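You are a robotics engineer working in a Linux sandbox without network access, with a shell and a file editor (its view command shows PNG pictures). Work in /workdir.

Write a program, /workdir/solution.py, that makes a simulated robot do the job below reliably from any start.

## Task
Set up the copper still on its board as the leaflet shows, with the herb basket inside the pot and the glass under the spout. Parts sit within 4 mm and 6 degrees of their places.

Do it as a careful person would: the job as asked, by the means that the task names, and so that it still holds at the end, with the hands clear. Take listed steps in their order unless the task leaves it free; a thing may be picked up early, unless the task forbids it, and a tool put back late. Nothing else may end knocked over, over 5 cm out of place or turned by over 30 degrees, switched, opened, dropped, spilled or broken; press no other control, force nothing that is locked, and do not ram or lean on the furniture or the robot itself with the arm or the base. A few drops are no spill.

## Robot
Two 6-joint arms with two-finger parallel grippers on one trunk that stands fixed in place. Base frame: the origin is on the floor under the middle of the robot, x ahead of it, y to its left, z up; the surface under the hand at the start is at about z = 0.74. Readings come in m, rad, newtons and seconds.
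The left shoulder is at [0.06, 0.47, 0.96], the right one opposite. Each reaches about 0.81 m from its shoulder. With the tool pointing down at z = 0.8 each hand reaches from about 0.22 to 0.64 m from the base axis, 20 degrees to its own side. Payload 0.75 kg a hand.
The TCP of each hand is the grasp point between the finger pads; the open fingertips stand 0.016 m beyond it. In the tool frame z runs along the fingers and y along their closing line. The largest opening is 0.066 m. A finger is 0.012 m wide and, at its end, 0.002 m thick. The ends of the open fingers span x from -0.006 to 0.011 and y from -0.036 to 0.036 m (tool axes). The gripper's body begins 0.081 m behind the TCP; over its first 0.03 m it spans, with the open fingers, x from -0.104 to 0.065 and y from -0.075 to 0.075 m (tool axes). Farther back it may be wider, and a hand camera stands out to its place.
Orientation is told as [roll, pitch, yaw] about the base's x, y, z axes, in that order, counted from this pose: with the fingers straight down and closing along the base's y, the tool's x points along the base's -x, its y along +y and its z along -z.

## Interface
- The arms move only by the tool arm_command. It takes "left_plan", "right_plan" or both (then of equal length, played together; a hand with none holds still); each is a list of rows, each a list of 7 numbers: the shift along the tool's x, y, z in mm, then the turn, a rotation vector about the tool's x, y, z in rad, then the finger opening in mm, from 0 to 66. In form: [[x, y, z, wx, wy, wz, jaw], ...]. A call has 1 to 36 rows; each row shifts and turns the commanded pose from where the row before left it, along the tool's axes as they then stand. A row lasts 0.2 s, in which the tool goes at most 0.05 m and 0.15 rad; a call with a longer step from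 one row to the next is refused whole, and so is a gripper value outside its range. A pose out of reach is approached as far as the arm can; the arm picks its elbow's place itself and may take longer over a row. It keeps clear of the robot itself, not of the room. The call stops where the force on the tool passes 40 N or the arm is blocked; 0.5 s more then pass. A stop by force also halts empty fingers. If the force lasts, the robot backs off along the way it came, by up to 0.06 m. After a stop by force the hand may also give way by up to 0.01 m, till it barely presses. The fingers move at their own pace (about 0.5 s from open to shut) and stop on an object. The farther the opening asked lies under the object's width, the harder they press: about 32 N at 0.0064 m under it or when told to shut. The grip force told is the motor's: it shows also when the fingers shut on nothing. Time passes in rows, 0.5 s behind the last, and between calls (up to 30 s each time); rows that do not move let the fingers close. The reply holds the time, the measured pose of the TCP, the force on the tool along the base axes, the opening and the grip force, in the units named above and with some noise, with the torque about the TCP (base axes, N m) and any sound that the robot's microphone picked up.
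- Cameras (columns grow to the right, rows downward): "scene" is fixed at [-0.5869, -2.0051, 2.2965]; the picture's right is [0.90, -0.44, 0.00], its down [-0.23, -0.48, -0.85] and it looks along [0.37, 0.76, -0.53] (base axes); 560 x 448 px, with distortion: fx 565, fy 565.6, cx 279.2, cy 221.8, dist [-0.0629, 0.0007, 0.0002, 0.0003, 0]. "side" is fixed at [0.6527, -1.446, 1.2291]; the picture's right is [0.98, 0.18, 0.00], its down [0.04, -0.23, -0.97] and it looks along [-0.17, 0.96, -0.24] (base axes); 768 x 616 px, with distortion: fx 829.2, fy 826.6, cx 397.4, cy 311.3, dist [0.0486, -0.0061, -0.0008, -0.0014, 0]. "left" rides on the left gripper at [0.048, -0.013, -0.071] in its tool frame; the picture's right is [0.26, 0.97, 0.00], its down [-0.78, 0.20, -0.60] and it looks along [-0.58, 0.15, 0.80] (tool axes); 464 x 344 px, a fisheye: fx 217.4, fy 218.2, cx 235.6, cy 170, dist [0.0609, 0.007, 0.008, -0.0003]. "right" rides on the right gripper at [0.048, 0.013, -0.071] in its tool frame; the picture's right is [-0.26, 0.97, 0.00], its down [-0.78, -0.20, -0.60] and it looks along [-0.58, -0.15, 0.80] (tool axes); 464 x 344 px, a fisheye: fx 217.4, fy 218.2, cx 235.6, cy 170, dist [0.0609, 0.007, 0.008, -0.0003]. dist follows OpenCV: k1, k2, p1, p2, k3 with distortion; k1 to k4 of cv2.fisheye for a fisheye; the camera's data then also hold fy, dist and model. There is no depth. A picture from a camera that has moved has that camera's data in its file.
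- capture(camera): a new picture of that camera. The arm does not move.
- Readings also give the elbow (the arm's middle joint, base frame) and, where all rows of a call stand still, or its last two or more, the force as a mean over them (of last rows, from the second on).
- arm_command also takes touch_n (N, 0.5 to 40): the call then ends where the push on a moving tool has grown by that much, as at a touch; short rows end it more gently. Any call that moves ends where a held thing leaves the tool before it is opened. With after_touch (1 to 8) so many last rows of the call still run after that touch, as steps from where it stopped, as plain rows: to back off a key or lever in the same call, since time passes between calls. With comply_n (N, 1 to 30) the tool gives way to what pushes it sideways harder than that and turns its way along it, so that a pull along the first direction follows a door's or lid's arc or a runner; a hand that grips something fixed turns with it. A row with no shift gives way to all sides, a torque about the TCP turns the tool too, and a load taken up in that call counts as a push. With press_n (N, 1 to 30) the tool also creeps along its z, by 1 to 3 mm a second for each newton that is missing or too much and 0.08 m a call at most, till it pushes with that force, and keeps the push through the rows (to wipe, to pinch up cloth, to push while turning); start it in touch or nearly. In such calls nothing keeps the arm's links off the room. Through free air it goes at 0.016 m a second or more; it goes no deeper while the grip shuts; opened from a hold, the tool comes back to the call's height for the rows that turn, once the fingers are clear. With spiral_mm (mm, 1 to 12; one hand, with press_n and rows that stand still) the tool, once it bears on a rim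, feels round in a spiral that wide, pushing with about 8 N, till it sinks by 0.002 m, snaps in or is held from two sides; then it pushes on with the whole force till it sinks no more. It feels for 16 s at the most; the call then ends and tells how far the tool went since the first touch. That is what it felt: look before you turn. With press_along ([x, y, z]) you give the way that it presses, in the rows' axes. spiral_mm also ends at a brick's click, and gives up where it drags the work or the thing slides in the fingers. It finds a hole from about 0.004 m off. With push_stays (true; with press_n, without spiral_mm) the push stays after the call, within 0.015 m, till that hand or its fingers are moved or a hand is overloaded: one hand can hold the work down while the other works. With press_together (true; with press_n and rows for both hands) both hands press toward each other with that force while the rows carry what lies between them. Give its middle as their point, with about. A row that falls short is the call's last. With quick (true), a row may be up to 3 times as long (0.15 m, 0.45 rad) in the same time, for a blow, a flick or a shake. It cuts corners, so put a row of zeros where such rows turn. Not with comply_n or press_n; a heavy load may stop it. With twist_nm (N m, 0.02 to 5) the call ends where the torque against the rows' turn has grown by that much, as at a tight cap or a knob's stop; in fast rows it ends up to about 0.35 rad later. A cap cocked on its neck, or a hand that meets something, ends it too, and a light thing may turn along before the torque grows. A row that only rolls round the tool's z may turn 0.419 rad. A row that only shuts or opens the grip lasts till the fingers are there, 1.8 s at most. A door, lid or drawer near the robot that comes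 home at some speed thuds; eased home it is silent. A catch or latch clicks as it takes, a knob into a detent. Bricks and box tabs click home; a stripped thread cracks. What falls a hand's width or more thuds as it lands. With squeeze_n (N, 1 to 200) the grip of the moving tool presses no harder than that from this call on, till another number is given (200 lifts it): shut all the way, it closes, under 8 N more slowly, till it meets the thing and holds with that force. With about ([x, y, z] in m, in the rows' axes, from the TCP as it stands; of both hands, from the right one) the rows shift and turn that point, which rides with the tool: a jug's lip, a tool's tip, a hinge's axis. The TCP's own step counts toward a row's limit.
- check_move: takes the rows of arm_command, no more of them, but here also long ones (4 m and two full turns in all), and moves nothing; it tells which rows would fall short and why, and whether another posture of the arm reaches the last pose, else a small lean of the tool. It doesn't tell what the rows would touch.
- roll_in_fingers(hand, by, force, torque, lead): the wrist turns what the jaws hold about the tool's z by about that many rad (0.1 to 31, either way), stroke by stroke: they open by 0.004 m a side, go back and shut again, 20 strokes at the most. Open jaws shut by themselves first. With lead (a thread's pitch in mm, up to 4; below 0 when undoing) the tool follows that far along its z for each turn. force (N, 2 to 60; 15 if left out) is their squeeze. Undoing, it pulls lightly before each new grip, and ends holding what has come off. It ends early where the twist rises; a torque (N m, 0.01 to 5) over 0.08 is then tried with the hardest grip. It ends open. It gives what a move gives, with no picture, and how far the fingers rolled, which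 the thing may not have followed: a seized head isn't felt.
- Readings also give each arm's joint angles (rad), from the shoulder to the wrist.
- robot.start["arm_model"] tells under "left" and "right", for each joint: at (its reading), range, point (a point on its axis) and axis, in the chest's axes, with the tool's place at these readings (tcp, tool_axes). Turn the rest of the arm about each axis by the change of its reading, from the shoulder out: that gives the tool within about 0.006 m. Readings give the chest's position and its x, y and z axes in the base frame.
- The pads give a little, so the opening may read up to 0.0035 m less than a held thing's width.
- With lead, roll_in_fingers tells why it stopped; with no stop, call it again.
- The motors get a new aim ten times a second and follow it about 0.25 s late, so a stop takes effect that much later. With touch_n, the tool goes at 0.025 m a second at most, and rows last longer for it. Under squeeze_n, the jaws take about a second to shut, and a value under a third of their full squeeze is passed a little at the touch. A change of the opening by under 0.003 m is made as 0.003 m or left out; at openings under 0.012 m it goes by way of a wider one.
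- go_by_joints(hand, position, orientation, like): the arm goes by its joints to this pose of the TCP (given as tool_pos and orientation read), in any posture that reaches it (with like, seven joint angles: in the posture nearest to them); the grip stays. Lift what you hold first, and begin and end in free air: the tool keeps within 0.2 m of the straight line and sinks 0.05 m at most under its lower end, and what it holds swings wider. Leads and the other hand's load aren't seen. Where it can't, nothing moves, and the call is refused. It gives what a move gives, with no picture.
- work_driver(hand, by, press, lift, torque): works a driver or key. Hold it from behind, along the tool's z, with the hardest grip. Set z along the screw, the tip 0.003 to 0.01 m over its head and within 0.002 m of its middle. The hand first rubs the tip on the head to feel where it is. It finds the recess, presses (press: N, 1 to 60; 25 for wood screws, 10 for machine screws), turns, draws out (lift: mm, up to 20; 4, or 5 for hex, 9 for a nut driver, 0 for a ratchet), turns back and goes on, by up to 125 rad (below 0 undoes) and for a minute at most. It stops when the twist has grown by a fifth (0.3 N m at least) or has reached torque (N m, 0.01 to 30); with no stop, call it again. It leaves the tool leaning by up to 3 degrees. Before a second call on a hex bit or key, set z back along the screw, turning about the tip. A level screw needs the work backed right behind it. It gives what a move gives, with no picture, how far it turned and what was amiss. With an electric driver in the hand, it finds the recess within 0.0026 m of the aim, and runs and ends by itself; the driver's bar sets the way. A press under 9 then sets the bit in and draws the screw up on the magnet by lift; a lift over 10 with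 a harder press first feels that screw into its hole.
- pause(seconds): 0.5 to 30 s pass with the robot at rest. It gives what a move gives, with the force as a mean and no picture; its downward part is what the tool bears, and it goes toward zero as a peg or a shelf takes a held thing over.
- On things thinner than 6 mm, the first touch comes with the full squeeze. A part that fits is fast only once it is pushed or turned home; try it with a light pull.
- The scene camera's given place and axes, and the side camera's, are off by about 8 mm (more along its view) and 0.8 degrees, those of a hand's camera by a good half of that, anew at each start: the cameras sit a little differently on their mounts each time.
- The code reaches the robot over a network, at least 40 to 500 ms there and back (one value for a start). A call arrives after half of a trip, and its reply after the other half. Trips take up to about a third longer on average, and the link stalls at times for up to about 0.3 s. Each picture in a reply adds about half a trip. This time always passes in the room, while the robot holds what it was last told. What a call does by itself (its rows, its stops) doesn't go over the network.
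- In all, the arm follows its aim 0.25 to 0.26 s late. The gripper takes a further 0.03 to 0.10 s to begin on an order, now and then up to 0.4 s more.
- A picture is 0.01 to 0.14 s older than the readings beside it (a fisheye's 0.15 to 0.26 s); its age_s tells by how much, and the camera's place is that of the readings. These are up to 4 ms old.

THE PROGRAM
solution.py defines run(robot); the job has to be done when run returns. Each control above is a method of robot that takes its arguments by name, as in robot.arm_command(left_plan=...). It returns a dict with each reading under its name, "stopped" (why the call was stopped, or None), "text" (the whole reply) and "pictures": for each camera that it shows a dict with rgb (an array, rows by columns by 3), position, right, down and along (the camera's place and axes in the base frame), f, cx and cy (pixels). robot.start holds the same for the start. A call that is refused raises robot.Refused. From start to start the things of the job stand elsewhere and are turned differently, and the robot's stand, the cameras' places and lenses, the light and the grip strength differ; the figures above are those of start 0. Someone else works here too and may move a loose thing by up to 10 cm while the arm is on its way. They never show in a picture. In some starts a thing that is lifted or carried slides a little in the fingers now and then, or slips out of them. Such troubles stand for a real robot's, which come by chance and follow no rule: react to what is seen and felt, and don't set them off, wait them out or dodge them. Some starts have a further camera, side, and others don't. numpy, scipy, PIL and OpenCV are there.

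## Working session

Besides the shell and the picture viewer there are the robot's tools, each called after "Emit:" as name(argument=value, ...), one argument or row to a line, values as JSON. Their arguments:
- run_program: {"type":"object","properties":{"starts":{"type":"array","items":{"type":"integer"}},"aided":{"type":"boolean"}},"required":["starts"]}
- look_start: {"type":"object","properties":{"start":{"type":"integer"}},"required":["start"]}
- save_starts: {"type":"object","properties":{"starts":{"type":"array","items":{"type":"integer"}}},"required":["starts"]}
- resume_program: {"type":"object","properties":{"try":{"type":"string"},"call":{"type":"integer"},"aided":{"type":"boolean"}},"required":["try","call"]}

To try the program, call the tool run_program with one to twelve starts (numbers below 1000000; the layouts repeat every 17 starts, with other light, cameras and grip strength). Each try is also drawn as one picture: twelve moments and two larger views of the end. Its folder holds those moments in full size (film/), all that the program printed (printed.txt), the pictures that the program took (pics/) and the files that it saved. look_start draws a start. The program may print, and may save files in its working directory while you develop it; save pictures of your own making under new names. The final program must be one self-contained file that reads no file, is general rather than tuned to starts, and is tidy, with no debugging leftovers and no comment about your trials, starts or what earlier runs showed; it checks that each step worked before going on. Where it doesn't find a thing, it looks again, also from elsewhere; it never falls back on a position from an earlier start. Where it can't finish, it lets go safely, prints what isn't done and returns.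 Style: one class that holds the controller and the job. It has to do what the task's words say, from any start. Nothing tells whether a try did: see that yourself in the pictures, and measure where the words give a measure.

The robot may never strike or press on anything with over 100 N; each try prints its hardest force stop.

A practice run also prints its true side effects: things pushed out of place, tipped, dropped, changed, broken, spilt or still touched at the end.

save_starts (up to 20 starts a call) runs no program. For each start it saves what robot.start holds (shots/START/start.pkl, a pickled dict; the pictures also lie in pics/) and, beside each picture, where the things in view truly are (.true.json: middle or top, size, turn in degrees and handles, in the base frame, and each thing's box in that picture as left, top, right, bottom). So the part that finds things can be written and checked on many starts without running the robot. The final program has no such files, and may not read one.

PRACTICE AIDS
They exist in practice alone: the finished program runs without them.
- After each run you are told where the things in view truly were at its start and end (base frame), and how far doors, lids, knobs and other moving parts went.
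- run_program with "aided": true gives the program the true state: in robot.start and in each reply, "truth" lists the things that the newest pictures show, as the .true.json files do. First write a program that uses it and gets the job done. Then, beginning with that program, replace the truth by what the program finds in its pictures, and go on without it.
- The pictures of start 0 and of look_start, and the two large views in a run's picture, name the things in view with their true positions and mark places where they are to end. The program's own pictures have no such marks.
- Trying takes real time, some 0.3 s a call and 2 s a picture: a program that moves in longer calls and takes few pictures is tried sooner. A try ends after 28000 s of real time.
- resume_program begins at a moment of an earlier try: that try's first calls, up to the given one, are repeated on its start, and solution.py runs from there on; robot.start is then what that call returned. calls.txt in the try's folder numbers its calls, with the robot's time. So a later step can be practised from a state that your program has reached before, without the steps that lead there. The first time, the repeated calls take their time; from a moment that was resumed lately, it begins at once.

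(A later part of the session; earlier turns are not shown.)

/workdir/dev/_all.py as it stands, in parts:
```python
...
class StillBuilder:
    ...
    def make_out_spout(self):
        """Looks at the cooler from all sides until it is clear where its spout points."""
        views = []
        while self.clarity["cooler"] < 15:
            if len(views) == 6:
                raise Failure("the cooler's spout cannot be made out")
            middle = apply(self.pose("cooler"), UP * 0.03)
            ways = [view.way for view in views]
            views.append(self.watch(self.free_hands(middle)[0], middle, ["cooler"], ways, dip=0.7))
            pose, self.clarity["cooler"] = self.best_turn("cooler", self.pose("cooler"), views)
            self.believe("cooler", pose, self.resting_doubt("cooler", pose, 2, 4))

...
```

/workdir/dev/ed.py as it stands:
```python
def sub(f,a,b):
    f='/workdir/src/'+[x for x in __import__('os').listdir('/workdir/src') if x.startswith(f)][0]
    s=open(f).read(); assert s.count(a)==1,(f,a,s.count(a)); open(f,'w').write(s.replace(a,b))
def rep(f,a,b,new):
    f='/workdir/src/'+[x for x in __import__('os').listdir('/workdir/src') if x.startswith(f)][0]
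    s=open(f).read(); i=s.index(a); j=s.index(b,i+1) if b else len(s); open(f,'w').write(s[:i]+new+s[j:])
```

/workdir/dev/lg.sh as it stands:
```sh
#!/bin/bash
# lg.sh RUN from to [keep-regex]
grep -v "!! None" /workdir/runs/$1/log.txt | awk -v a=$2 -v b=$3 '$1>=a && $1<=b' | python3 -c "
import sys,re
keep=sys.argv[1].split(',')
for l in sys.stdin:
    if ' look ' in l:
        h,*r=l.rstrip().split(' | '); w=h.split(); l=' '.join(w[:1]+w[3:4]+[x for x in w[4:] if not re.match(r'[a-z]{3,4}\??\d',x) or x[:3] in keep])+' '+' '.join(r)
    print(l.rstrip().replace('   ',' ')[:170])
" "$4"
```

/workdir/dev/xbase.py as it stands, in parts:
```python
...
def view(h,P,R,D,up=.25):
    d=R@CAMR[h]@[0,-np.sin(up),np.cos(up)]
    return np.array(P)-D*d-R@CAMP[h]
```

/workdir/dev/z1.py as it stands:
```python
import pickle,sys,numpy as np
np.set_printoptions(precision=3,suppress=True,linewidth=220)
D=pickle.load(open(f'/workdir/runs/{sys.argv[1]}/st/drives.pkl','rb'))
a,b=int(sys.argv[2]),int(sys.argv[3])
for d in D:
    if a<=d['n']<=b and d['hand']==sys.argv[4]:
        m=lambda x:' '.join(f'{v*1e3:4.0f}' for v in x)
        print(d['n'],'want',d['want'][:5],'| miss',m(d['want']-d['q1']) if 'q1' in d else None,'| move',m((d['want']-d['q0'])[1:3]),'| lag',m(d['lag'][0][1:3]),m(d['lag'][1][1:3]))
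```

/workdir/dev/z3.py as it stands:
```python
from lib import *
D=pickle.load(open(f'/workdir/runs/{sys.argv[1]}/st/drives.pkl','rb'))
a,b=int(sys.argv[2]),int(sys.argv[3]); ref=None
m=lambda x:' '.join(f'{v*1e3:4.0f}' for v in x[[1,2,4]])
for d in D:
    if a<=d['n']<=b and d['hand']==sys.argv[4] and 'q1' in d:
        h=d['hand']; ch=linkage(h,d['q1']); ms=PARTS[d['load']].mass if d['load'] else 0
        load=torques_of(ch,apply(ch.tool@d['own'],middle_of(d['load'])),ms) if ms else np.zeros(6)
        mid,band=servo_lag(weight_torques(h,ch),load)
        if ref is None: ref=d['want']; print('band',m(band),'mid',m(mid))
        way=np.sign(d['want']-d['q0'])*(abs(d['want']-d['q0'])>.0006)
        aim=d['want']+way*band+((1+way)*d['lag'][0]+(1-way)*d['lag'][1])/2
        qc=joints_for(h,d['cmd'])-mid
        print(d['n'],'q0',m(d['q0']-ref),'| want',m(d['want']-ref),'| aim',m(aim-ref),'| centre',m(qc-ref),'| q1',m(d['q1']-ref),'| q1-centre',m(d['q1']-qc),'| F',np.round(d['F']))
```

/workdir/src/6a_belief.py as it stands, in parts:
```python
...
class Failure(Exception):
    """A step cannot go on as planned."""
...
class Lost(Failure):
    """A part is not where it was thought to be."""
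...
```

```bash
cd /workdir; python dev/sum.py 026 7 | cut -c1-230
```

```text
## 026_start107
  46 burn 80s low1 slide1 sup69/78 (-0.5 -0.1 -0.4) 46:l60
  79 triv 164s low2 slide1 sup72/82 (-0.7 0.7 -0.3) yaw 0.0 79:l45; 117:!the force on the tool passed its lim; 118:left arm was stopped: stopped in r; 123:!the force on the tool passed its lim; 137:!the force on the tool passed it
  171 pot 71s low1 slide0 sup68/79 (0.4 0.3 0.0) 171:l83
  215 bask 68s low1 slide3 sup57/72 (1.8 -0.6 0.5) 215:l75; 254:MOVED pot (-5.0 2.0 1.0); 257:MOVED pot (2.0 -1.0 -1.0)
  260 head 80s low1 slide0 sup60/83 (-0.5 -0.1 0.2) 260:l90
  311 glas 93s low1 slide1 sup67/79 (0.3 0.4 -0.1) 311:l37
  370 cool 214s low4 slide0 sup56/81 (-0.6 0.3 0.9) yaw -0.8 372:r45; 456:cooler does not go into its seat
  512 pipe 159s low1 slide32 sup79/85 (0.3 0.2 -0.2) yaw 0.2 512:r15; 527:l82
  574 ther 1137s low3 slide7 sup13/76 (-9.4 7.2 -0.7) 574:r7; 590:MOVED thermometer (2.0 -14.0 -11.0); 592:thermometer is not where it was; 596:FIND; 603:r25; 658:MOVED pipe (0.0 -3.0 1.0); 666:!heard: thud']
   955 2168 END wall 2197 mem 421
## 026_start56
  46 burn 92s low1 slide1 sup57/80 (1.4 -0.1 -0.7) 46:l60
  83 triv 94s low1 slide0 sup71/78 (0.7 -0.5 -0.6) yaw -0.4 83:l45
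  142 pot 111s low2 slide0 sup72/81 (-0.5 -0.4 0.5) 142:l83; 177:!the force on the tool passed its lim; 180:MOVED trivet (-2.0 1.0 0.0)
  218 bask 80s low1 slide1 sup59/73 (-0.6 0.7 0.4) 218:l75
  276 head 68s low1 slide0 sup71/81 (-0.6 -0.4 -0.1) 276:l82
  315 glas 122s low2 slide1 sup51/85 (0.6 -0.2 -0.5) 315:l37
  394 cool 105s low1 slide0 sup68/77 (0.2 0.6 0.9) yaw 0.5 400:r45
  442 pipe 221s low2 slide35 sup72/84 (-0.4 0.2 -0.3) yaw -0.4 442:r15; 460:l83
  563 ther 142s low1 slide1 sup67/90 (0.4 -0.3 0.7) 563:r8; 582:l90
  631 revi 53s low0 slide0 sup0/0  
   646 1190 END wall 1361 mem 413
## 026_start68
  46 burn 91s low1 slide1 sup73/79 (0.6 -0.6 -0.5) 46:l60
  84 triv 70s low1 slide0 sup71/83 (-0.3 0.6 -0.6) yaw -0.0 84:l45
  128 pot 63s low1 slide0 sup71/78 (1.6 -0.5 0.2) 128:l75
  165 bask 894s low0 slide0 sup31/84  165:l67; 170:MOVED basket (66.0 -7.0 0.0); 171:basket is not where it was; 175:FIND; 183:no hand can bring basket to its pl; 187:FIND; 195:no hand can bring basket to its pl
   453 1215 END wall 1151 mem 428
## 026_start72
  46 burn 195s low4 slide1 sup58/79 (-0.7 1.1 -0.4) 46:l60; 48:MOVED head (32.0 -50.0 0.0); 59:FIND; 121:burner does not go into its seat
  145 triv 127s low1 slide0 sup48/82 (0.2 0.3 -0.3) yaw 0.3 145:l0; 159:SET_; 171:r30
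  215 pot 127s low1 slide0 sup66/82 (-0.6 -0.2 0.2) 215:l15; 228:SET_; 237:r52
  298 bask 71s low1 slide0 sup53/76 (0.1 1.3 0.5) 298:l75
  340 head 97s low2 slide0 sup63/78 (-0.2 -0.9 -0.1) 340:l82
  398 glas 81s low1 slide1 sup64/83 (-0.9 -0.7 -0.4) 398:l37
  442 cool 97s low1 slide0 sup65/79 (-0.2 0.3 0.5) yaw -0.2 442:r30
  503 pipe 193s low1 slide35 sup69/86 (0.3 0.7 -0.4) yaw 0.2 503:r23; 520:l90
  592 ther 87s low1 slide1 sup74/87 (-0.2 0.8 0.8) 592:r60
  642 revi 51s low0 slide0 sup0/0  
   657 1226 END wall 1434 mem 427
## 026_start73
  46 burn 242s low2 slide3 sup47/82 (0.3 0.1 -0.4) 46:l60; 64:MOVED board (9.0 -81.0 0.0); 64:board seems to have moved; 71:FIND; 79:SET_; 88:r46
  156 triv 118s low1 slide6 sup47/81 (0.6 0.6 -0.5) yaw 0.2 156:l0; 168:SET_; 179:r45
  217 pot 124s low1 slide0 sup59/78 (-0.6 -0.5 0.2) 217:l7; 229:SET_; 241:r75
  287 bask 137s low1 slide0 sup46/75 (2.4 1.2 -0.1) 287:l45; 302:SET_; 315:r52
  368 head 124s low1 slide1 sup62/77 (-0.3 -0.1 -0.0) 368:l23; 382:SET_; 394:r68
  430 glas 88s low1 slide1 sup51/74 (-0.6 -0.4 0.0) 430:l38
  477 cool 123s low1 slide0 sup66/81 (0.9 -0.1 0.2) yaw -1.0 486:r30
  536 pipe 166s low1 slide34 sup71/84 (-0.4 0.2 -0.5) yaw 0.3 536:r23; 558:l91
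  600 ther 150s low2 slide1 sup69/90 (-0.5 -0.0 0.6) 600:r68; 641:r85
  693 revi 52s low0 slide0 sup0/0  
   707 1428 END wall 1594 mem 418
## 026_start77
  46 burn 116s low1 slide1 sup40/82 (-0.3 -0.4 -0.5) 46:l60
  91 triv 82s low1 slide0 sup77/82 (-0.3 0.7 -0.2) yaw -0.1 91:l45
  125 pot 103s low1 slide0 sup70/80 (0.6 -0.3 0.4) 125:l83; 141:left arm finds no free way
  168 bask 165s low3 slide1 sup49/73 (0.1 0.6 0.3) 168:l68; 221:MOVED pot (-2.0 1.0 0.0); 224:MOVED pot (2.0 -1.0 0.0)
  253 head 122s low1 slide1 sup61/83 (-0.7 -0.2 0.2) 253:l75
  313 glas 82s low1 slide1 sup74/85 (0.7 1.0 -0.0) 313:r15
  345 cool 1624s low0 slide0 sup9/19  347:MOVED cooler (-22.0 83.0 0.0); 358:cooler's spout cannot be made out; 378:cooler's spout cannot be made out; 396:cooler's spout cannot be made out; 414:cooler's spout cannot be made out; 4
   788 2415 END wall 1945 mem 435
## 026_start78
  46 burn 114s low2 slide1 sup63/78 (0.1 -0.1 -0.2) 46:r52
  103 triv 94s low1 slide0 sup75/82 (0.2 0.7 -0.5) yaw -0.5 103:l37
  153 pot 89s low1 slide0 sup70/79 (-0.5 -0.2 0.7) 153:l75
  208 bask 106s low2 slide1 sup56/75 (0.2 -1.3 0.1) 208:l45
  275 head 105s low1 slide0 sup66/79 (0.7 -1.7 -0.4) 275:l60; 333:MOVED basket (0.0 2.0 0.0)
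  342 glas 314s low1 slide1 sup54/80 (-2.0 2.1 -0.1) 342:l30; 394:l21; 400:glass is not where it was; 404:FIND; 411:l14; 425:glass is not where it was; 429:FIND
  436 cool 202s low1 slide0 sup59/83 (-0.3 -0.2 0.3) yaw 0.2 436:r45; 451:!the held thing left the tool; the co; 452:right arm was stopped: stopped in ; 456:FIND; 463:r8; 477:SET_; 486:r75
  527 pipe 122s low1 slide1 sup74/82 (-0.2 -0.4 -0.1) yaw 0.2 527:r52
  583 ther 384s low5 slide1 sup58/86 (-0.3 -0.5 0.7) 583:r68; 626:r50; 673:r48; 720:r42; 758:r48
  804 revi 60s low0 slide0 sup0/0  
   819 1697 END wall 1853 mem 423
## 026_start90
  46 burn 95s low1 slide0 sup75/81 (0.6 -0.1 -0.7) 46:l60
  79 triv 112s low1 slide1 sup64/82 (-0.1 -1.0 -0.3) yaw -0.3 79:l45; 116:!the force on the tool passed its lim; 119:!the force on the tool passed its lim
  133 pot 158s low1 slide0 sup71/83 (0.5 -0.1 0.5) 133:l83; 147:!the held thing left the tool; the co; 148:left arm was stopped: stopped in r; 153:FIND; 159:l75
  199 bask 94s low1 slide0 sup57/74 (0.3 0.1 0.3) 199:l75
  245 head 138s low2 slide1 sup51/82 (-0.1 -0.1 -0.3) 245:l82
  308 glas 96s low1 slide1 sup60/81 (0.4 0.0 -0.1) 308:l37
  352 cool 118s low1 slide0 sup73/80 (0.5 0.4 1.0) yaw -0.0 352:r45
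  410 pipe 590s low0 slide0 sup80/81  410:r15; 421:!the held thing left the tool; the co; 422:right arm was stopped: stopped in ; 427:FIND; 433:r15; 448:!the held thing left the tool; the co; 449:!heard: thud']
   573 1520 END wall 1519 mem 424
```

```bash
cd /workdir; dev/lg.sh 026_start77 343 380 coo | cut -c1-130 | head -24; sed -n 60,262p src/6a_belief.py
```

```text
343 t791 INSPECT glass
344 r seat (0.9 0.7 -1.0) lean 0.3 true z758 tilt 0 d(3.2 2.3 -0.5)
345 l seat (0.7 1.0 -0.0) lean 0.4 true z758 tilt 0 d(3.0 2.6 0.4)
345 t791 ===== cooler wall 874
347 t801  MOVED cooler (-22.0 83.0 0.0) yaw -1.0 tilt 0
347 r cool?13 lean 0.1 true z740 tilt 0 d(24.7 -83.1 0.5)
347 t801 watch az 105 dip 45 d 0.21
349 r cool?11 lean 0.1 true z740 tilt 0 d(24.7 -83.1 0.5)
349 t806 watch az -177 dip 67 d 0.17
351 r cool?26 lean 0.1 true z740 tilt 0 d(24.7 -83.1 0.5)
351 t814 watch az 63 dip 29 d 0.17
354 r cool?20 lean 0.1 true z740 tilt 0 d(24.7 -83.1 0.5)
354 t826 watch az -15 dip 45 d 0.21
356 r cool?18 lean 0.1 true z740 tilt 0 d(24.7 -83.1 0.5)
356 t831 watch az -87 dip 29 d 0.17
358 r cool?11 lean 0.1 true z740 tilt 0 d(24.7 -83.1 0.5)
358 t839 watch az 33 dip 67 d 0.17
358 t839 FAIL in advance Failure("the cooler's spout cannot be made out")
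358 t839 RECOVER
359 t842 jaw l 66 -> 65.7 F 0.1
362 t852 jaw r 66 -> 65.9 F 0.1
366 r cool?14 lean 0.1 true z740 tilt 0 d(24.7 -83.1 0.5)
366 t865 watch az 93 dip 67 d 0.17
368 r cool?10 lean 0.1 true z740 tilt 0 d(24.7 -83.1 0.5)
        self.slot.update({name: 84 + 6 * i + np.arange(6) for i, name in enumerate(SHAPES)})
        self.anchor = {}  # poses of the known parts: in the room, or in the tool frame while held
        self.held_by = {}
        self.clarity = {}
        self.last_seen = {}
        self.unproven = set()  # found by a search, and not borne out by a new picture yet
        self.mirages = {name: [] for name in SHAPES}
        self.suspicion = dict.fromkeys(SHAPES, 0.0)  # grows while pictures do not bear a part out
        self.searches = dict.fromkeys(SHAPES, 0)
        self.unsafe = np.zeros((0, 3))
        self.done = set()
        self.attempt = None  # the hand and the tool frame that the present step is after
        self.shunned = {hand: [] for hand in HANDS}
        self.dead_ends = Counter()  # how often no way was found with a part in the fingers
        self.easy_torque = dict.fromkeys(HANDS, EASY_TORQUE)
        self.joints = {hand: self.read_joints(hand) for hand in HANDS}
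        self.width = {hand: self.reading[hand + "_grip_width"] for hand in HANDS}
        self.jaw = dict.fromkeys(HANDS, OPEN)
        self.command = {hand: self.read_pose(hand) for hand in HANDS}
        self.lag = {hand: np.zeros((2, 6)) for hand in HANDS}
        self.rated_mount = {hand: inverse(self.read_pose(hand)) @ camera_frame(self.reading["pictures"][hand])
                            for hand in HANDS}
        self.forget()

    # ------------------------------------------------------------ what is known

    def forget(self):
        self.state = np.zeros(84 + 6 * len(SHAPES))
        self.doubt = block_diag(ARM_ERRORS, ARM_ERRORS, np.zeros((6 * len(SHAPES),) * 2))

    def read_pose(self, hand):
        axes = Rotation.from_euler("xyz", self.reading[hand + "_orientation"]).as_matrix() @ FINGERS_DOWN
        return frame(self.reading[hand + "_tool_pos"], axes)

    def read_joints(self, hand):
        return joints_for(hand, self.read_pose(hand))

    def arm_errors(self, hand):
        return self.state[self.slot[hand]].reshape(7, 6)

    def load_of(self, hand):
        return next((name for name, holder in self.held_by.items() if holder == hand), None)

    def load_torques(self, hand, chain):
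        name = self.load_of(hand)
        if name is None:
            return np.zeros(6)
        return torques_of(chain, apply(chain.tool @ self.anchor[name], PARTS[name].centre), PARTS[name].mass)

    def joint_slack(self, hand, joints):
        """What the arm's weight adds to its joints, and the two terms that it is made of."""
        _, _, sag, play, *_ = self.arm_errors(hand)
        chain = linkage(hand, joints)
        torque = weight_torques(hand, chain) + self.load_torques(hand, chain)
        side = np.tanh(torque / 0.04)
        return sag * torque + play * side, torque, side

    def arm_base(self, hand):
        return frame(SHOULDER[hand]) @ nudge(self.arm_errors(hand)[0]) @ frame(-SHOULDER[hand])

    def tool_slopes(self, hand, joints=None):
        """The true tool frame, and its twist for a change of the state."""
        joints = self.joints[hand] if joints is None else joints
        _, zero, _, _, flange, wander, _ = self.arm_errors(hand)
        slack, torque, side = self.joint_slack(hand, joints + zero)
        chain = linkage(hand, joints + zero + slack)
        axes = chain.tool[:3, :3]
        by_joint = np.c_[np.cross(chain.axes, chain.tool[:3, 3] - chain.points) @ axes, chain.axes @ axes].T
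        slopes = np.zeros((6, len(self.state)))
        slopes[:, self.slot[hand][:36]] = np.c_[carried(frame(-SHOULDER[hand]) @ chain.tool), by_joint,
                                                by_joint * torque, by_joint * side, np.eye(6), np.eye(6)]
        return self.arm_base(hand) @ chain.tool @ nudge(flange + wander), slopes

    def tool(self, hand, joints=None):
        return self.tool_slopes(hand, joints)[0]

    def mount(self, hand):
        return self.rated_mount[hand] @ nudge(self.arm_errors(hand)[6])

    def camera_slopes(self, hand):
        tool, slopes = self.tool_slopes(hand)
        slopes = carried(self.mount(hand)) @ slopes
        slopes[:, self.slot[hand][36:]] = np.eye(6)
        return tool @ self.mount(hand), slopes

    def own_pose(self, name):
        return self.anchor[name] @ nudge(self.state[self.slot[name]])

    def part_slopes(self, name):
        pose, slopes = self.own_pose(name), np.zeros((6, len(self.state)))
        if name in self.held_by:
            tool, slopes = self.tool_slopes(self.held_by[name])
            pose, slopes = tool @ pose, carried(pose) @ slopes
        slopes[:, self.slot[name]] = np.eye(6)
        return pose, slopes

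    def pose(self, name):
        return self.part_slopes(name)[0]

    def seen_from(self, hand, name):
        """A part's pose in a camera's frame, and its twist for a change of the state."""
        camera, camera_slopes = self.camera_slopes(hand)
        pose, slopes = self.part_slopes(name)
        pose = inverse(camera) @ pose
        return pose, slopes - carried(pose) @ camera_slopes

    def fingers_from(self, hand):
        pose, slopes = inverse(self.mount(hand)), np.zeros((6, len(self.state)))
        slopes[:, self.slot[hand][36:]] = -carried(pose)
        return pose, slopes

    def believe(self, name, pose, covariance, hand=None):
        """Starts a part's estimate anew, in the room or in a hand."""
        slot = self.slot[name]
        self.anchor[name], self.state[slot], self.suspicion[name] = pose, 0, 0.0
        self.doubt[slot], self.doubt[:, slot] = 0, 0
        self.doubt[np.ix_(slot, slot)] = covariance
        self.held_by.pop(name, None)
        if hand:
            self.held_by[name] = hand

    def loosen(self, name, covariance):
        self.doubt[np.ix_(self.slot[name], self.slot[name])] += covariance

    def moved_to(self, hand, joints):
        """Notes new joint readings; the arm's wander renews with the way it has gone."""
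        kept = np.exp(-np.linalg.norm(joints - self.joints[hand]) / 0.6)
        slot = self.slot[hand][30:36]
        self.state[slot] *= kept
        self.doubt[slot] *= kept
        self.doubt[:, slot] *= kept
        self.doubt[np.ix_(slot, slot)] += (1 - kept ** 2) * ARM_ERRORS[30:36, 30:36]
        self.joints[hand] = joints

    def absorb(self, fit, predict):
        """Iterated Kalman update with a fit; `predict` gives the fitted pose and its slopes from the state."""
        before = self.state.copy()
        for _ in range(3 if fit.doubt > 5 else 1):
            pose, slopes = predict()
            shared = self.doubt @ slopes.T
            gain = shared @ np.linalg.inv(np.eye(6) + fit.information @ (slopes @ shared + PICTURE_ERROR))
            miss = gap(pose, fit.pose) + slopes @ (self.state - before)
            self.state = before + gain @ (fit.information @ miss + fit.pull)
        self.doubt = self.doubt - gain @ fit.information @ shared.T
        self.doubt = (self.doubt + self.doubt.T) / 2

    def screens(self, hand, without=()):
        """Everything that may hide a part from a hand's camera, in that camera's frame."""
        back = inverse(self.camera_slopes(hand)[0])
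        other = OTHER[hand]
        return ([(SHAPES[name], back @ self.pose(name), 0.3 * MM) for name in self.anchor if name not in without]
                + [(model, back @ pose, 2 * MM) for model, pose in hand_pieces(self.tool(other), self.width[other])])

    def study_fingers(self, hand, view):
        pose, slopes = self.fingers_from(hand)
        fit = fit_shape(view, finger_edges(self.width[hand]), pose, slopes @ self.doubt @ slopes.T + PICTURE_ERROR)
        if fit and fit.support > SEEN:
            self.absorb(fit, lambda: self.fingers_from(hand))

    def study(self, hand, view, names=None):
        """Fits the known parts to a picture, the largest first, and tells for each that is in view how it went."""
        def apparent_size(name):
            middle = apply(self.seen_from(hand, name)[0], middle_of(name))
            return np.linalg.norm(SHAPES[name].high - SHAPES[name].low) / np.linalg.norm(middle)

        sizes = {name: apparent_size(name) for name in self.anchor if names is None or name in names}
        fits = {}
        for name in sorted((name for name in sizes if sizes[name] > 0.16), key=lambda name: -sizes[name]):
            pose, slopes = self.seen_from(hand, name)
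            if in_view(view, apply(pose, SHAPES[name].cloud)).mean() < 0.08:
                continue
            fit = fit_shape(view, SHAPES[name], pose, slopes @ self.doubt @ slopes.T + PICTURE_ERROR,
                            self.screens(hand, [name]))
            if fit and fit.count >= 20:
                fit.good = fit.support > SEEN_BY.get(name, SEEN) - 0.05 * (fit.doubt < 3) and fit.surprise < 9
                if fit.good:
                    self.absorb(fit, lambda: self.seen_from(hand, name))
                fits[name] = fit
        return fits

    def picture(self, hand):
        """Takes a picture; the view keeps the posture in which it was taken."""
        picture = self.robot.capture(camera=hand)["pictures"][hand]
        self.moved_to(hand, joints_for(hand, camera_frame(picture) @ inverse(self.rated_mount[hand])))
        view = make_view(picture)
        view.hand, view.joints = hand, dict(self.joints)
        return view

    def look(self, hand, names=None):
        view = self.picture(hand)
        mask_fingers(view, self.mount(hand), self.width[hand])
        view.fits = self.study(hand, view, names)
        view.camera = self.camera_slopes(hand)[0]
        self.unproven -= {name for name, fit in view.fits.items() if fit.good}
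        if any(fit.support > 0.7 for fit in view.fits.values()):
            for name, fit in view.fits.items():
                weight = 2 if name == "board" and fit.count > 100 else min(fit.count / 50, 1)
                self.suspicion[name] = max(self.suspicion[name] + weight * (0.45 - fit.support), 0)
        if "cooler" in self.held_by and "cooler" in view.fits:
            self.follow_spout(view)
        return view

    def suspects(self):
```

```bash
cd /workdir; sed -n 262,270p src/6a_belief.py; cat src/6b_find.py
```

```text
    def suspects(self):
        return [name for name in self.anchor if self.suspicion[name] > SUSPECT and name not in self.held_by]

    # ------------------------------------------------------------ finding things

    def best_views(self, name, pose, views, count):
        """The views that show a part at a pose best, and for each the other parts in its camera's frame."""
        shown = []
        for view in views:
            local = inverse(view.camera) @ pose
            share = in_view(view, apply(local, SHAPES[name].cloud[::5])).mean()
            if share > 0.35:
                shown.append((share ** 2 / np.linalg.norm(local[:3, 3]), len(shown), view))
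        views = [view for _, _, view in sorted(shown, reverse=True)[:count]]
        return views, [[(SHAPES[other], inverse(view.camera) @ self.pose(other), 2 * MM)
                        for other in self.anchor if other != name] for view in views]

    def rate_place(self, name, pose, views, slack):
        """Fits a part near a pose in the views that show it best. Gives their support and the fitted pose."""
        fits = []
        for view, others in zip(*self.best_views(name, pose, views, 6)):
            prior = self.resting_doubt(name, pose, slack, 1.2 * slack) + spread(0.35 * slack, 0.06 * slack)
            fit = fit_shape(view, SHAPES[name], inverse(view.camera) @ pose, prior, others)
            if fit and fit.count >= 25:
                fits.append((fit.support, view.camera @ fit.pose))
            if len(fits) == 3 or len(fits) == 2 and max(fits[0][0], fits[1][0]) < 0.4:
                break
        if not fits:
            return 0, pose
        found = np.median([gap(pose, fitted) for _, fitted in fits], 0)
        scatter = np.mean([np.linalg.norm(gap(pose, fitted)[:3] - found[:3]) for _, fitted in fits])
        fitted = pose @ nudge(found)
        pose = frame([*fitted[:2, 3], pose[2, 3]]) @ spin(heading(fitted @ inverse(pose))) @ frame(axes=pose[:3, :3])
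        support = np.mean([support for support, _ in fits])
        return support - 25 * max(scatter - 2 * MM, 0) - 0.04 * (3 - len(fits)), pose

    def rate_fallen(self, name, pose, views):
        """Like rate_place, for a part that may lie askew and on other things."""
        deviations = np.array([6 * MM] * 3 + [6 * DEG if name == "pipe" else 11 * DEG] * 3)
        deviations[5] *= {"pipe": 1, "trivet": 3}.get(name, 0)
        best, screens = self.best_views(name, pose, views, 4)
        if len(best) < 2:
            return 0, pose
        return self.rate_place(name, fit_in_views(SHAPES[name], pose, best, screens, deviations), views, 2.0)

    def best_turn(self, name, pose, views, step=5 * DEG, reach=np.pi, lead=0):
        """Turns a nearly round part so that its legs or its spout lie on edges. Also tells how clearly.

        The present turn is kept unless another beats it by `lead`.
        """
        angles = wrapped(turns_of(name, step))
        angles = angles[np.abs(angles) <= reach]
        scores = np.zeros(len(angles))
        thin = shape(*SHAPES[name].solids[1:] if name == "trivet" else SHAPES[name].solids[2:])
        for view in views:
            local = inverse(view.camera) @ pose
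            if np.linalg.norm(local[:3, 3]) > 0.5 or in_view(view, apply(local, SHAPES[name].cloud[::5])).mean() < 0.5:
                continue
            others = [(SHAPES[other], inverse(view.camera) @ self.pose(other), MM)
                      for other in self.anchor if other != name]
            fit = fit_shape(view, shape(SHAPES[name].solids[0]), local, spread([3, 3, 2], [0.5, 0.5, 0.01]), others)
            if not fit or fit.support < 0.45:
                continue
            for i, angle in enumerate(angles):
                turned_pose = fit.pose @ spin(angle)
                points, normals = visible_edges(view, thin, turned_pose,
                                                others + [(shape(SHAPES[name].solids[0]), fit.pose, MM)], 2.0)
                if len(points):
                    strength = edge_scores(view, turned_pose, points, normals, np.zeros((1, 6)), 1.3)[0]
                    scores[i] += len(points) * (strength - 0.3)
        best = (scores + lead * (angles == 0)).argmax()
        rival = scores[np.abs(wrapped(angles - angles[best], PERIOD[name])) > 5.5 * step].max()
        return pose @ spin(angles[best]), scores[best] - max(rival, 0)

    def follow_spout(self, view):
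        """The cooler may spin in the fingers, which only its spout shows."""
        pose = self.pose("cooler")
        found, clarity = self.best_turn("cooler", pose, [view], 2.5 * DEG, 36 * DEG, lead=6)
        if clarity > 4.5:
            self.anchor["cooler"] = self.own_pose("cooler") @ inverse(pose) @ found
            self.state[self.slot["cooler"]] = 0
            self.loosen("cooler", spread(0, [0, 0, 1.5]))

    def resting_doubt(self, name, pose, shift, turn):
        """The covariance of a part at rest, given deviations in mm and degrees along the table."""
        loose = 2.0 if lean(pose) > 4 * DEG else 0.8 if name == "pipe" else 0.1
        turn = turn if name in PERIOD or loose > 1 else 0.01
        about_middle = carried(frame(-apply(pose, middle_of(name))) @ pose)
        return about_middle @ spread([shift, shift, loose], [loose, loose, turn]) @ about_middle.T

    def slid_places(self, name, poses, views):
        """The places round some poses, level with them, at which a part's outline lies best on edges."""
        steps, turns = np.arange(-40, 41, 4) * MM, np.arange(-8, 9, 2) * DEG if name in PERIOD else [0]
        moves = np.array([[(x, y, 0), (0, 0, turn)] for x in steps for y in steps for turn in turns])
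        places = []
        for pose, x, y in product(poses, (-0.075, 0, 0.075), (-0.075, 0, 0.075)):
            start, scores, twists = frame([x, y, 0]) @ pose, np.zeros(len(moves)), (moves @ pose[:3, :3]).reshape(-1, 6)
            for view, others in zip(*self.best_views(name, start, views, 4)):
                local = inverse(view.camera) @ start
                points, normals = visible_edges(view, SHAPES[name], local, others, 6.0)
                if len(points) > 8:
                    scores += edge_scores(view, local, points, normals, twists, 3.0) - 0.3
            places.append((scores.max(), start @ nudge(twists[scores.argmax()])))
        return [pose for _, pose in sorted(places, key=lambda place: -place[0])[:4]]

    def places_of(self, name, views, volume, low, fallen):
        """Where a part may be: a bonus for each place, the support that it needs, the support it has, and the pose."""
        model, (least, count) = SHAPES[name], (0.42, 16) if name == "thermometer" else (0.48, 6)
        for filling, pose in likely_places(model, stances(name, False), volume, low, count):
            if not self.overlaps(name, pose):
                yield 0.3 * filling, least, *self.rate_place(name, pose, views, 4.0)
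        if name in self.last_seen:
            for pose in self.slid_places(name, [self.last_seen[name]], views):
                yield 0.12, least + 0.12, *self.rate_place(name, pose, views, 4.0)
            for poses in TOPPLED.get(name, ()):
                for pose in self.slid_places(name, frame([*self.last_seen[name][:2, 3], 0]) @ poses, views):
                    yield 0.08, least + 0.12, *self.rate_place(name, pose, views, 4.0)
        if fallen and name != "board":
            lying = [raised(pose, height) for pose in stances(name, True) + stances(name, False)[:1]
                     for height in (0, 0.018)]
            for filling, pose in likely_places(model, lying, volume, low, 14):
                yield 0.3 * filling - 0.15, least + 0.08, *self.rate_fallen(name, pose, views)
            if name in PARTS and self.has_seat(name):
                yield 0.09, least, *self.rate_fallen(name, self.seat(name), views)

    def search(self, names, views, centre=None, fallen=False):
        """Looks for parts in views whose cameras are known, all over the table or round a centre."""
        side = 0.8 if fallen else 0.68
        low, high = np.array([0.2, -side, TABLE + 2 * MM]), np.array([0.86, side, TABLE + 0.15])
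        if centre is not None:
            low[:2], high[:2] = centre[:2] - 0.26, centre[:2] + 0.26
        volumes = colour_volumes(views, {COLOUR_OF[name] for name in names}, low, high)
        for name in names:
            places = self.places_of(name, views, self.unexplained(volumes[COLOUR_OF[name]], low), low, fallen)
            found = [(bonus + support - 0.2 * sum(np.linalg.norm(pose[:3, 3] - mirage) < 0.02
                                                  for mirage in self.mirages[name]), pose)
                     for bonus, needed, support, pose in places if support > needed and not self.overlaps(name, pose)]
            if found:
                pose = max(found, key=lambda place: place[0])[1]
                if name in ("trivet", "cooler"):
                    pose, self.clarity[name] = self.best_turn(name, pose, views)
                self.believe(name, pose, self.resting_doubt(name, pose, 4, 4) + spread(fallen, fallen))
                self.unproven.add(name)

    def unexplained(self, volume, low):
        """A colour volume without the cells that known parts fill."""
        volume, cells = volume.copy(), np.argwhere(volume > 0.1)
        for name in self.anchor:
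            filled = distance_to(SHAPES[name], apply(inverse(self.pose(name)), cells * CELL + low), CELL) < 2 * MM
            volume[tuple(cells[filled].T)] = 0
        return volume

    def overlaps(self, name, pose):
        """Whether a part at this pose would stand inside another."""
        cloud = apply(pose, SHAPES[name].cloud[::3])
        return any((distance_to(SHAPES[other], apply(inverse(self.pose(other)), cloud), MM) < -2 * MM).mean() > 0.12
                   for other in self.anchor if other != name)

    def replay(self, views, names):
        """Fits parts to earlier views, then gives each view its camera anew. Tells how well the fits were borne out."""
        now, supports = dict(self.joints), []
        for view in views:
            for hand in HANDS:
                self.moved_to(hand, view.joints[hand])
            fits = self.study(view.hand, view, names)
            supports += [fit.support for fit in fits.values() if fit.good]
        for view in views:
            self.moved_to(view.hand, view.joints[view.hand])
            view.camera = self.camera_slopes(view.hand)[0]
        for hand in HANDS:
            self.moved_to(hand, now[hand])
        return sum(supports)

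    def find_board(self, views):
        """Tries the likely places of the board in turn; the arms' errors are not known yet."""
        before = self.state.copy(), self.doubt.copy()
        best = (0, None, *before)
        low, high = np.array([0.25, -0.45, TABLE + 2 * MM]), np.array([0.8, 0.45, TABLE + 0.13])
        volume = colour_volumes(views, ["dark wood"], low, high)["dark wood"]
        for _, pose in likely_places(SHAPES["board"], stances("board", False), volume, low, 5):
            for pose in (pose, pose @ spin(np.pi)):
                for order in (views, views[::-1]):
                    self.state, self.doubt = before[0].copy(), before[1].copy()
                    self.believe("board", pose, self.resting_doubt("board", pose, 15, 5))
                    score = self.replay(order, ["board"])
                    if score > best[0]:
                        best = score, pose, self.state, self.doubt
                    if best[0] > 0.62 * len(views):
                        self.anchor["board"], self.state, self.doubt = best[1:]
                        return
        if best[0] < 0.35 * len(views):
            self.anchor.pop("board", None)
            self.state, self.doubt = before
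            raise Failure("the board was not found")
        self.anchor["board"], self.state, self.doubt = best[1:]

    def make_sense(self, views, middle):
        """Finds the board in the views of the table's middle, and then all else."""
        for view in middle:
            self.study_fingers(view.hand, view)
        for view in views:
            mask_fingers(view, self.mount(view.hand), OPEN)
        self.replay(views, [])
        self.find_board(middle)
        self.replay([view for view in views if not any(view is other for other in middle)], ["board"])
        self.replay(views, [])
        for _ in range(2):
            missing = [name for name in COLOUR_OF if name not in self.anchor]
            self.search(missing, views)
            self.replay(views, missing)
```

```bash
cd /workdir/dev; python - <<'E'
from ed import *
sub('6e','''            if len(views) == 6:
                raise Failure("the cooler's spout cannot be made out")
''','''            supports = [view.fits["cooler"].support for view in views if "cooler" in view.fits]
            if len(views) == 6 or len(views) >= 2 and max(supports, default=0) < 0.4:
                raise Lost("cooler")
''')
E
cd /workdir; dev/lg.sh 026_start107 574 690 the,pip | cut -c1-150 | grep -v " jaw r 66\| jaw l 66" | head -95
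```

```text
574 r pipe85 seat (0.3 0.2 -0.2) yaw 0.2 lean 0.2 true z920 tilt 0 d(2.2 4.0 0.2)
574 t1031 ===== thermometer wall 1264
574 t1031 PICK right thermometer tilt 7 at (0.0 0.0 36.5) from (48.4 -31.8 74.0) q (0.3 0.5 1.8 -0.0 0.7 0.1)
578 r ther59 lean 0.0 true z740 tilt 0 d(1.8 2.9 -0.0)
580 r ther64 lean 0.0 true z740 tilt 0 d(1.8 2.9 -0.1)
585 r ther72 lean 0.0 true z740 tilt 0 d(1.8 2.9 -0.1)
590 t1082  MOVED thermometer (2.0 -14.0 -11.0) yaw -6.0 tilt 64
590 r ther?18 lean 0.0 true z729 tilt 64 d(-0.2 16.9 10.9)
591 r ther?36 lean 0.0 true z729 tilt 64 d(-0.2 16.9 10.9)
592 t1084 FAIL in pick Lost('the thermometer is not where it was')
592 t1084 FAIL in advance Lost('the thermometer is not where it was')
592 t1084 RECOVER
593 t1086 jaw l 40 -> 40.2 F 0.0
594 t1087 jaw r 60 -> 60.1 F 0.0
596 t1094  drive r 1 err (-2.7 5.2 1.2) 0.6deg F(2.3 -0.1 4.2)
596 t1094 LOSE thermometer
596 t1094 FIND_AGAIN thermometer
598 r
598 t1098 watch az 7 dip 61 d 0.24
600 r pipe83
600 t1103 watch az 99 dip 46 d 0.24
603 r
603 t1115 watch az -113 dip 61 d 0.24
603 t1115 PICK right thermometer tilt 25 at (0.0 0.0 36.5) from (47.9 -34.9 74.2) q (0.2 0.6 1.9 0.7 0.6 -1.6)
606 r pipe91 ther59 lean 64.8 true z729 tilt 64 d(-4.9 -14.5 12.3)
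608 r ther58 lean 64.4 true z729 tilt 64 d(-4.5 -14.5 12.2)
611 r ther66 lean 64.1 true z729 tilt 64 d(-4.3 -14.4 12.1)
613 r ther76 lean 64.0 true z729 tilt 64 d(-4.3 -14.3 12.0)
614 t1142 jaw r 0 -> 32.4 F 24.8
616 r ther79 grip (0.3 0.7 35.6) w32.4 lean 64.1 true z747 tilt 64 d(-4.2 -14.0 11.1)
616 t1143 INSERT right thermometer
619 r ther?31 grip (0.3 0.7 35.6) w32.4 seat (1.9 -0.1 34.8) lean 0.1 true z1063 tilt 1 d(0.7 2.6 7.9)
620 r ther93 grip (0.0 2.3 42.7) w32.4 seat (2.6 2.3 27.8) lean 1.0 true z1063 tilt 0 d(1.4 5.0 0.9)
622 l pipe86 ther86 grip (-0.0 2.2 42.7) w32.4 seat (3.0 1.3 29.1) lean 0.9 true z1064 tilt 1 d(1.6 3.9 1.2)
622 t1161 watch az -56 dip 1 d 0.17
627 r ther90 grip (-0.0 2.2 42.7) w32.4 seat (-0.8 -1.1 29.2) lean 0.1 true z1064 tilt 0 d(0.7 3.6 1.3)
630 l pipe89 ther91 grip (-0.0 2.1 42.7) w32.4 seat (1.0 -2.0 31.4) lean 0.4 true z1067 tilt 0 d(1.5 3.9 0.6)
630 t1178 watch az -6 dip -10 d 0.21
633 r ther92 grip (-0.0 2.2 42.7) w32.4 seat (-0.5 -0.1 26.9) lean 0.1 true z1062 tilt 1 d(1.0 3.8 1.0)
634 l pipe91 ther88 grip (-0.0 2.2 42.7) w32.4 seat (-0.4 -0.2 26.8) lean 0.1 true z1062 tilt 1 d(1.1 3.7 0.9)
634 t1181 LOWER right thermometer
635 t1183  drive r 1 err (3.3 -0.9 6.4) 0.9deg F(15.0 10.3 -0.3)
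636 r ther94 grip (0.0 2.4 42.6) w32.4 seat (3.5 -0.4 20.6) lean 0.8 true z1056 tilt 0 d(2.0 4.6 0.7)
637 l pipe90 ther93 grip (0.0 2.4 42.7) w32.4 seat (3.5 -0.6 20.5) lean 0.7 true z1056 tilt 0 d(2.0 4.3 0.7)
639 r ther92 grip (0.0 2.3 42.7) w32.4 seat (4.2 -1.4 25.5) lean 0.7 true z1061 tilt 0 d(1.7 4.5 0.7)
642 l pipe90 ther76 grip (0.0 2.3 42.7) w32.4 seat (4.9 -1.9 28.0) lean 0.7 true z1064 tilt 0 d(1.3 4.1 0.2)
642 t1196 watch az -81 dip 4 d 0.21
644 r ther91 grip (0.0 2.3 42.7) w32.4 seat (0.3 0.2 28.1) lean 0.2 true z1063 tilt 0 d(0.8 4.1 1.3)
645 l pipe90 ther76 grip (0.0 2.4 42.7) w32.4 seat (0.6 0.2 28.0) lean 0.1 true z1063 tilt 0 d(1.0 4.1 1.2)
645 t1198 LOWER right thermometer
646 t1200  drive r 1 err (2.9 -1.5 6.0) 0.8deg F(7.1 4.7 0.5)
647 r ther92 grip (0.0 2.5 42.6) w32.4 seat (2.8 -0.8 20.5) lean 0.9 true z1056 tilt 0 d(1.2 4.1 0.7)
648 l pipe90 ther86 grip (0.0 2.7 42.6) w32.4 seat (3.0 -0.8 20.4) lean 0.7 true z1056 tilt 0 d(1.4 4.1 0.5)
650 r ther91 grip (0.0 2.4 42.7) w32.4 seat (4.1 -1.7 28.2) lean 1.1 true z1064 tilt 0 d(1.5 4.2 0.4)
653 l pipe87 ther93 grip (-0.0 2.3 42.7) w32.4 seat (5.0 -2.7 29.7) lean 1.2 true z1065 tilt 1 d(2.4 4.2 0.9)
653 t1213 watch az -6 dip -10 d 0.21
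655 r ther92 grip (0.0 2.3 42.7) w32.4 seat (0.2 -0.1 26.2) lean 0.3 true z1062 tilt 1 d(1.7 3.8 0.4)
656 l pipe88 ther90 grip (0.0 2.3 42.7) w32.4 seat (0.3 -0.1 26.1) lean 0.3 true z1062 tilt 1 d(1.8 3.8 0.3)
656 t1214 LOWER right thermometer
658 t1217  MOVED pipe (0.0 -3.0 1.0) yaw 3.0 tilt 8
658 r ther92 grip (0.1 2.6 42.6) w32.4 seat (1.3 0.7 13.3) lean 0.2 true z1049 tilt 1 d(1.8 4.6 0.4)
659 l pipe?30 ther95 grip (0.0 2.5 42.6) w32.4 seat (1.3 0.6 13.2) lean 0.2 true z1049 tilt 1 d(1.8 4.5 0.4)
661 r pipe?32 ther92 grip (0.1 2.7 42.5) w32.4 seat (2.0 -0.9 7.5) lean 0.2 true z1043 tilt 0 d(1.5 4.1 0.6)
662 l pipe?18 ther96 grip (0.1 2.6 42.6) w32.4 seat (2.0 -1.1 7.3) lean 0.3 true z1043 tilt 0 d(1.5 3.9 0.5)
664 r pipe?34 ther93 grip (0.0 2.7 42.6) w32.4 seat (0.2 1.1 -1.4) lean 0.2 true z1034 tilt 1 d(1.7 4.0 0.7)
665 l pipe?24 ther95 grip (0.0 2.6 42.6) w32.4 seat (0.3 1.0 -1.5) lean 0.2 true z1034 tilt 1 d(1.8 4.0 0.7)
665 t1221 LET_GO right thermometer
666 t1223 jaw r 46 -> 46.4 F 0.0
667 t1223  MOVED pipe (0.0 5.0 -1.0) yaw -3.0 tilt 0
667 r pipe92 ther?13 seat (0.3 1.1 -0.0) lean 0.0 true z740 tilt 180 d(-101.2 -251.0 296.1)
668 t1225  drive r 1 err (3.8 -3.6 1.1) 1.0deg F(9.8 7.3 1.2)
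668 t1225 INSPECT thermometer
669 r pipe59 ther?19/5 seat (0.4 1.0 -0.0) lean 0.0 true z740 tilt 180 d(-101.2 -251.0 296.1)
670 l pipe84 ther?19/5 seat (0.4 1.0 -0.0) lean 0.0 true z740 tilt 180 d(-101.2 -251.0 296.1)
672 r pipe85 ther57/5 seat (-9.4 7.2 -0.6) lean 19.5 true z740 tilt 180 d(-110.8 -245.0 295.5)
672 t1228 watch az 50 dip 16 d 0.17
672 t1228 PICK left thermometer tilt 109 at (0.0 0.0 36.5) from (61.4 2.8 103.6) q (0.5 0.8 1.2 2.5 0.9 -2.5)
673 t1235  drive r 1 err (-4.4 4.8 -3.5) 0.5deg F(-5.3 -1.4 -8.7)
676 l pipe93 ther?15 seat (-9.4 7.2 -0.6) lean 19.5 true z740 tilt 180 d(-110.8 -245.0 295.5)
677 l pipe95 ther?29/5 seat (-9.4 7.2 -0.7) lean 19.5 true z740 tilt 180 d(-110.8 -244.9 295.5)
677 t1251 FAIL in pick Lost('the thermometer is not where it was')
677 t1251 FAIL in advance Lost('the thermometer is not where it was')
677 t1251 RECOVER
678 t1253 jaw l 60 -> 60.1 F 0.0
681 t1263 LOSE thermometer
681 t1263 FIND_AGAIN thermometer
683 l pipe75
683 t1269 watch az -70 dip 31 d 0.24
685 l pipe82
685 t1277 watch az 5 dip 31 d 0.41
687 l pipe92
687 t1284 watch az -54 dip 46 d 0.29
689 l pipe74
689 t1296 watch az 6 dip 46 d 0.41
```

```bash
cd /workdir/dev; export OMP_NUM_THREADS=1 OPENBLAS_NUM_THREADS=1; python z3.py 026_start107 622 664 right | cut -c1-150; python z1.py 026_start107 634 634 right;  python z1.py 026_start107 578 590 right; sed -n 8,46p ../src/2_parts.py
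```

```text
band   23    6    3 mid  -31  -14   -1
622 q0   15  -18    3 | want    0    0    0 | aim  -41   10    9 | centre  -21   12    7 | q1    7   -4    2 | q1-centre   29  -16   -5 | F [15. 12. -
623 q0    7   -4    2 | want   -0    0    0 | aim  -46   13    8 | centre  -24   13    6 | q1    6   -3    2 | q1-centre   30  -16   -4 | F [12.  8.  
624 q0    6   -3    2 | want   -0    0    0 | aim  -50   15    6 | centre  -26   14    5 | q1   -6    7   -0 | q1-centre   20   -7   -6 | F [13.  8.  
625 q0   -6    7   -0 | want   -0    0    0 | aim   -2   13    6 | centre  -24   12    6 | q1   -5    8   -3 | q1-centre   19   -3   -8 | F [-5. -2. -
630 q0   -5    1   -1 | want    1    3    1 | aim    3   12    6 | centre  -21   11    7 | q1   -0    5   -0 | q1-centre   21   -6   -7 | F [8. 6. 0.]
631 q0   -0    5   -0 | want    1    3    1 | aim    4   10    7 | centre  -21   10    7 | q1    2   -1    3 | q1-centre   22  -11   -5 | F [-8. -6. -
634 q0   -1    5    2 | want    7   34    6 | aim    9   42   11 | centre  -15   43   12 | q1   15    7    5 | q1-centre   30  -36   -7 | F [15. 10. -
637 q0   12   12    6 | want    9   -5    3 | aim  -37    5    9 | centre  -12    4    9 | q1   12   -7    5 | q1-centre   25  -11   -4 | F [-9. -5. -
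642 q0   11  -13    3 | want    1    1    3 | aim  -45    9    8 | centre  -20   10    8 | q1    5   -8    3 | q1-centre   25  -19   -5 | F [-0. -2. -
645 q0    3   -6    4 | want    6   37    8 | aim    8   51   12 | centre  -17   49   13 | q1   11   17    9 | q1-centre   28  -33   -4 | F [7. 5. 0.]
648 q0    8   21    9 | want    5    5    6 | aim  -44   15   12 | centre  -18   17   11 | q1    8   -5    7 | q1-centre   26  -22   -5 | F [-5. -2. -
653 q0    6   -4    5 | want   -1    3    1 | aim  -49   18    7 | centre  -24   15    6 | q1    4   -5    3 | q1-centre   28  -21   -4 | F [-10.  -8.
656 q0    2   -3    4 | want    5   36    7 | aim    7   57   11 | centre  -20   52   11 | q1   13   22    1 | q1-centre   32  -30  -10 | F [-10.  -7.
659 q0   11   25    3 | want    7   52   11 | aim  -44   73   15 | centre  -17   67   15 | q1   11   50    4 | q1-centre   28  -18  -11 | F [16. 12. -
662 q0    9   52    6 | want   13   72   17 | aim   16   92   21 | centre  -11   87   21 | q1   19   62   12 | q1-centre   30  -25  -10 | F [ 7.  8. -
634 want [0.598 0.766 0.915 1.704 0.459] | miss    3   -8   27    7    2  -10 | move    8   29 | lag  -21    2  -23   16
578 want [ 0.353  0.413  1.788 -0.038  0.812] | miss   -1    8   -5   12    2  -11 | move  125   64 | lag  -24   12  -21   17
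580 want [ 0.353  0.472  1.792 -0.044  0.747] | miss    5    3   -2    2    0   -7 | move   67   -0 | lag  -18    8  -21   17
581 want [ 0.353  0.473  1.791 -0.043  0.747] | miss   -2   -4   -2    1    0    1 | move    3   -2 | lag  -17    8  -21   16
582 want [ 0.353  0.473  1.791 -0.043  0.747] | miss    7   -2    0    6   -4   -3 | move   -3   -2 | lag  -19    8  -21   14
583 want [ 0.353  0.473  1.791 -0.043  0.747] | miss   -3    1   -0   -2    4    6 | move   -2    0 | lag  -19    8  -22   14
585 want [ 0.351  0.532  1.787 -0.047  0.692] | miss    1    1    1   11   -6  -16 | move   59   -5 | lag  -19    8  -22   14
586 want [ 0.351  0.532  1.787 -0.046  0.692] | miss   -5   -1   -2    1    2   -3 | move    1    1 | lag  -19    8  -22   15
587 want [ 0.351  0.532  1.787 -0.046  0.693] | miss    4    4   -3    5   -6   -0 | move   -1   -2 | lag  -19    8  -22   15
588 want [ 0.351  0.532  1.787 -0.046  0.693] | miss   -1    3   -3    1    1   -4 | move    4   -3 | lag  -19    8  -20   13
PIPE_SPAN = 160

SHAPES = {
    "board": shape(
        slab(300, 180, 18, 3),
        ring(25.5, 27.8, 18, 23.8, at=POT_AT),
        *[ring(4.4, 7.7, 18, 25.8, at=np.add(POT_AT, leg)) for leg in LEGS],
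        ring(19.4, 21.8, 18, 23.8, at=GLASS_AT),
        turned([(0, 18), (33.7, 18), (33.7, 25.9), (16.6, 36.1), (16.5, 40), (21.3, 57.7), (14.8, 81.5), (23, 82.5),
                (44.3, 90.9), (44.3, 100), (0, 100)], at=COOLER_AT),
        ring(41.4, 43.3, 100, 116, at=COOLER_AT, arc=(-79, 259))),
    "burner": shape(turned([(0, 0), (23.4, 0), (24.1, 1.2), *curve([(24.1, 20.7), (20.1, 26), (15, 28.8), (7, 29.3)]),
                            (7, 35.3), (2.9, 35.3), (2.9, 42), (0, 42)])),
    "trivet": shape(ring(42.3, 49.9, 54.4, 66), *[rod(3.3, 0, 54.4, at=leg) for leg in LEGS]),
    "pot": shape(turned([(0, 0), *curve([(40.9, 0), (53.7, 10), (59.3, 24), (60.4, 38), (57.2, 52), (48, 66),
                                         (35.6, 76.2), (26.4, 80.4)]), (26.4, 104), (24.6, 104)],
                        hidden=[(24.6, 55), (0, 55)])),
    "basket": shape(turned([(0, 0), (23.2, 0), (23.2, 38.2), (27.2, 38.2), (27.2, 39.4), (20.5, 39.4)],
                           hidden=[(20.5, 2), (0, 2)]),
                    turned([(2.2, 34), (2.2, 46), (4.1, 46), (7, 48.3), (7, 61.7), (4.9, 64), (0, 64)],
                           hidden=[(0, 2), (2.2, 2)])),
    "head": shape(turned([(28, 0), (30.1, 0), *curve([(30.1, 16), (38.6, 25), (40.2, 38), (37.1, 51), (25.5, 63),
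                                                      (16.2, 73), (10.7, 79.5)]), (10.7, 102), (7.7, 102)],
                         hidden=[(7.7, 70), (0, 70), (0, 45), (28, 40)])),
    "glass": shape(turned([(0, 0), (18, 0), (21.8, 55)], hidden=[(20, 55), (16.5, 7), (0, 7)])),
    "cooler": shape(turned([(0, 0), (39.8, 0), (39.8, 69.5), (41.3, 72.2), (36.7, 72.2)], hidden=[(37, 55), (0, 55)]),
                    turned([(9, 75), (9, 97), (7, 97)], hidden=[(7, 55), (9, 55)]),
                    tube(curve([(0, -39, 9.9), (0, -50, 9.9), (0, -60, 9.7), (0, -67, 8.6), (0, -72.9, 4.9)], 4),
                         3.5, 3.5)),
    "pipe": shape(turned([(11.8, 74.5), (14.7, 74.5), (14.7, 92.8), (8.6, 103.2), (6.5, 116), (6, 116.2), (6, 136),
                          (3.5, 136)], hidden=[(3.5, 106), (0, 106), (0, 90), (11.8, 90)]),
                  tube(curve([(4, 0, 108), (25, 0, 115.4), (50, 0, 117), (75, 0, 110.8), (100, 0, 100.4),
                              (125, 0, 84.8), (149.7, 0, 60), (160, 0, 36), (PIPE_SPAN, 0, 18)], 10), 7.3, 4.7),
                  turned([(0, 0), (4.8, 0), (4.8, 18)], hidden=[(4, 22), (0, 22)], at=(PIPE_SPAN, 0))),
    "thermometer": shape(turned([(0, 29.7), (15.2, 29.7), (17, 32.2), (17, 40.6), (16, 42), (0, 42)]),
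                         turned([(0, 0), (1.2, 0), (2.2, 3.5), (2.2, 29.7), (0, 29.7)])),
    "holder": shape(turned([(0, 0), (20, 0), (20, 4.5), (8.8, 4.5), (8.8, 27), (0, 27)])),
    "rest": shape(slab(220, 60, 12, 3), rod(10.6, 12, 102, at=(-80, 0)), ring(6.3, 13, 12, 24.2, at=(80, 0))),
}
```

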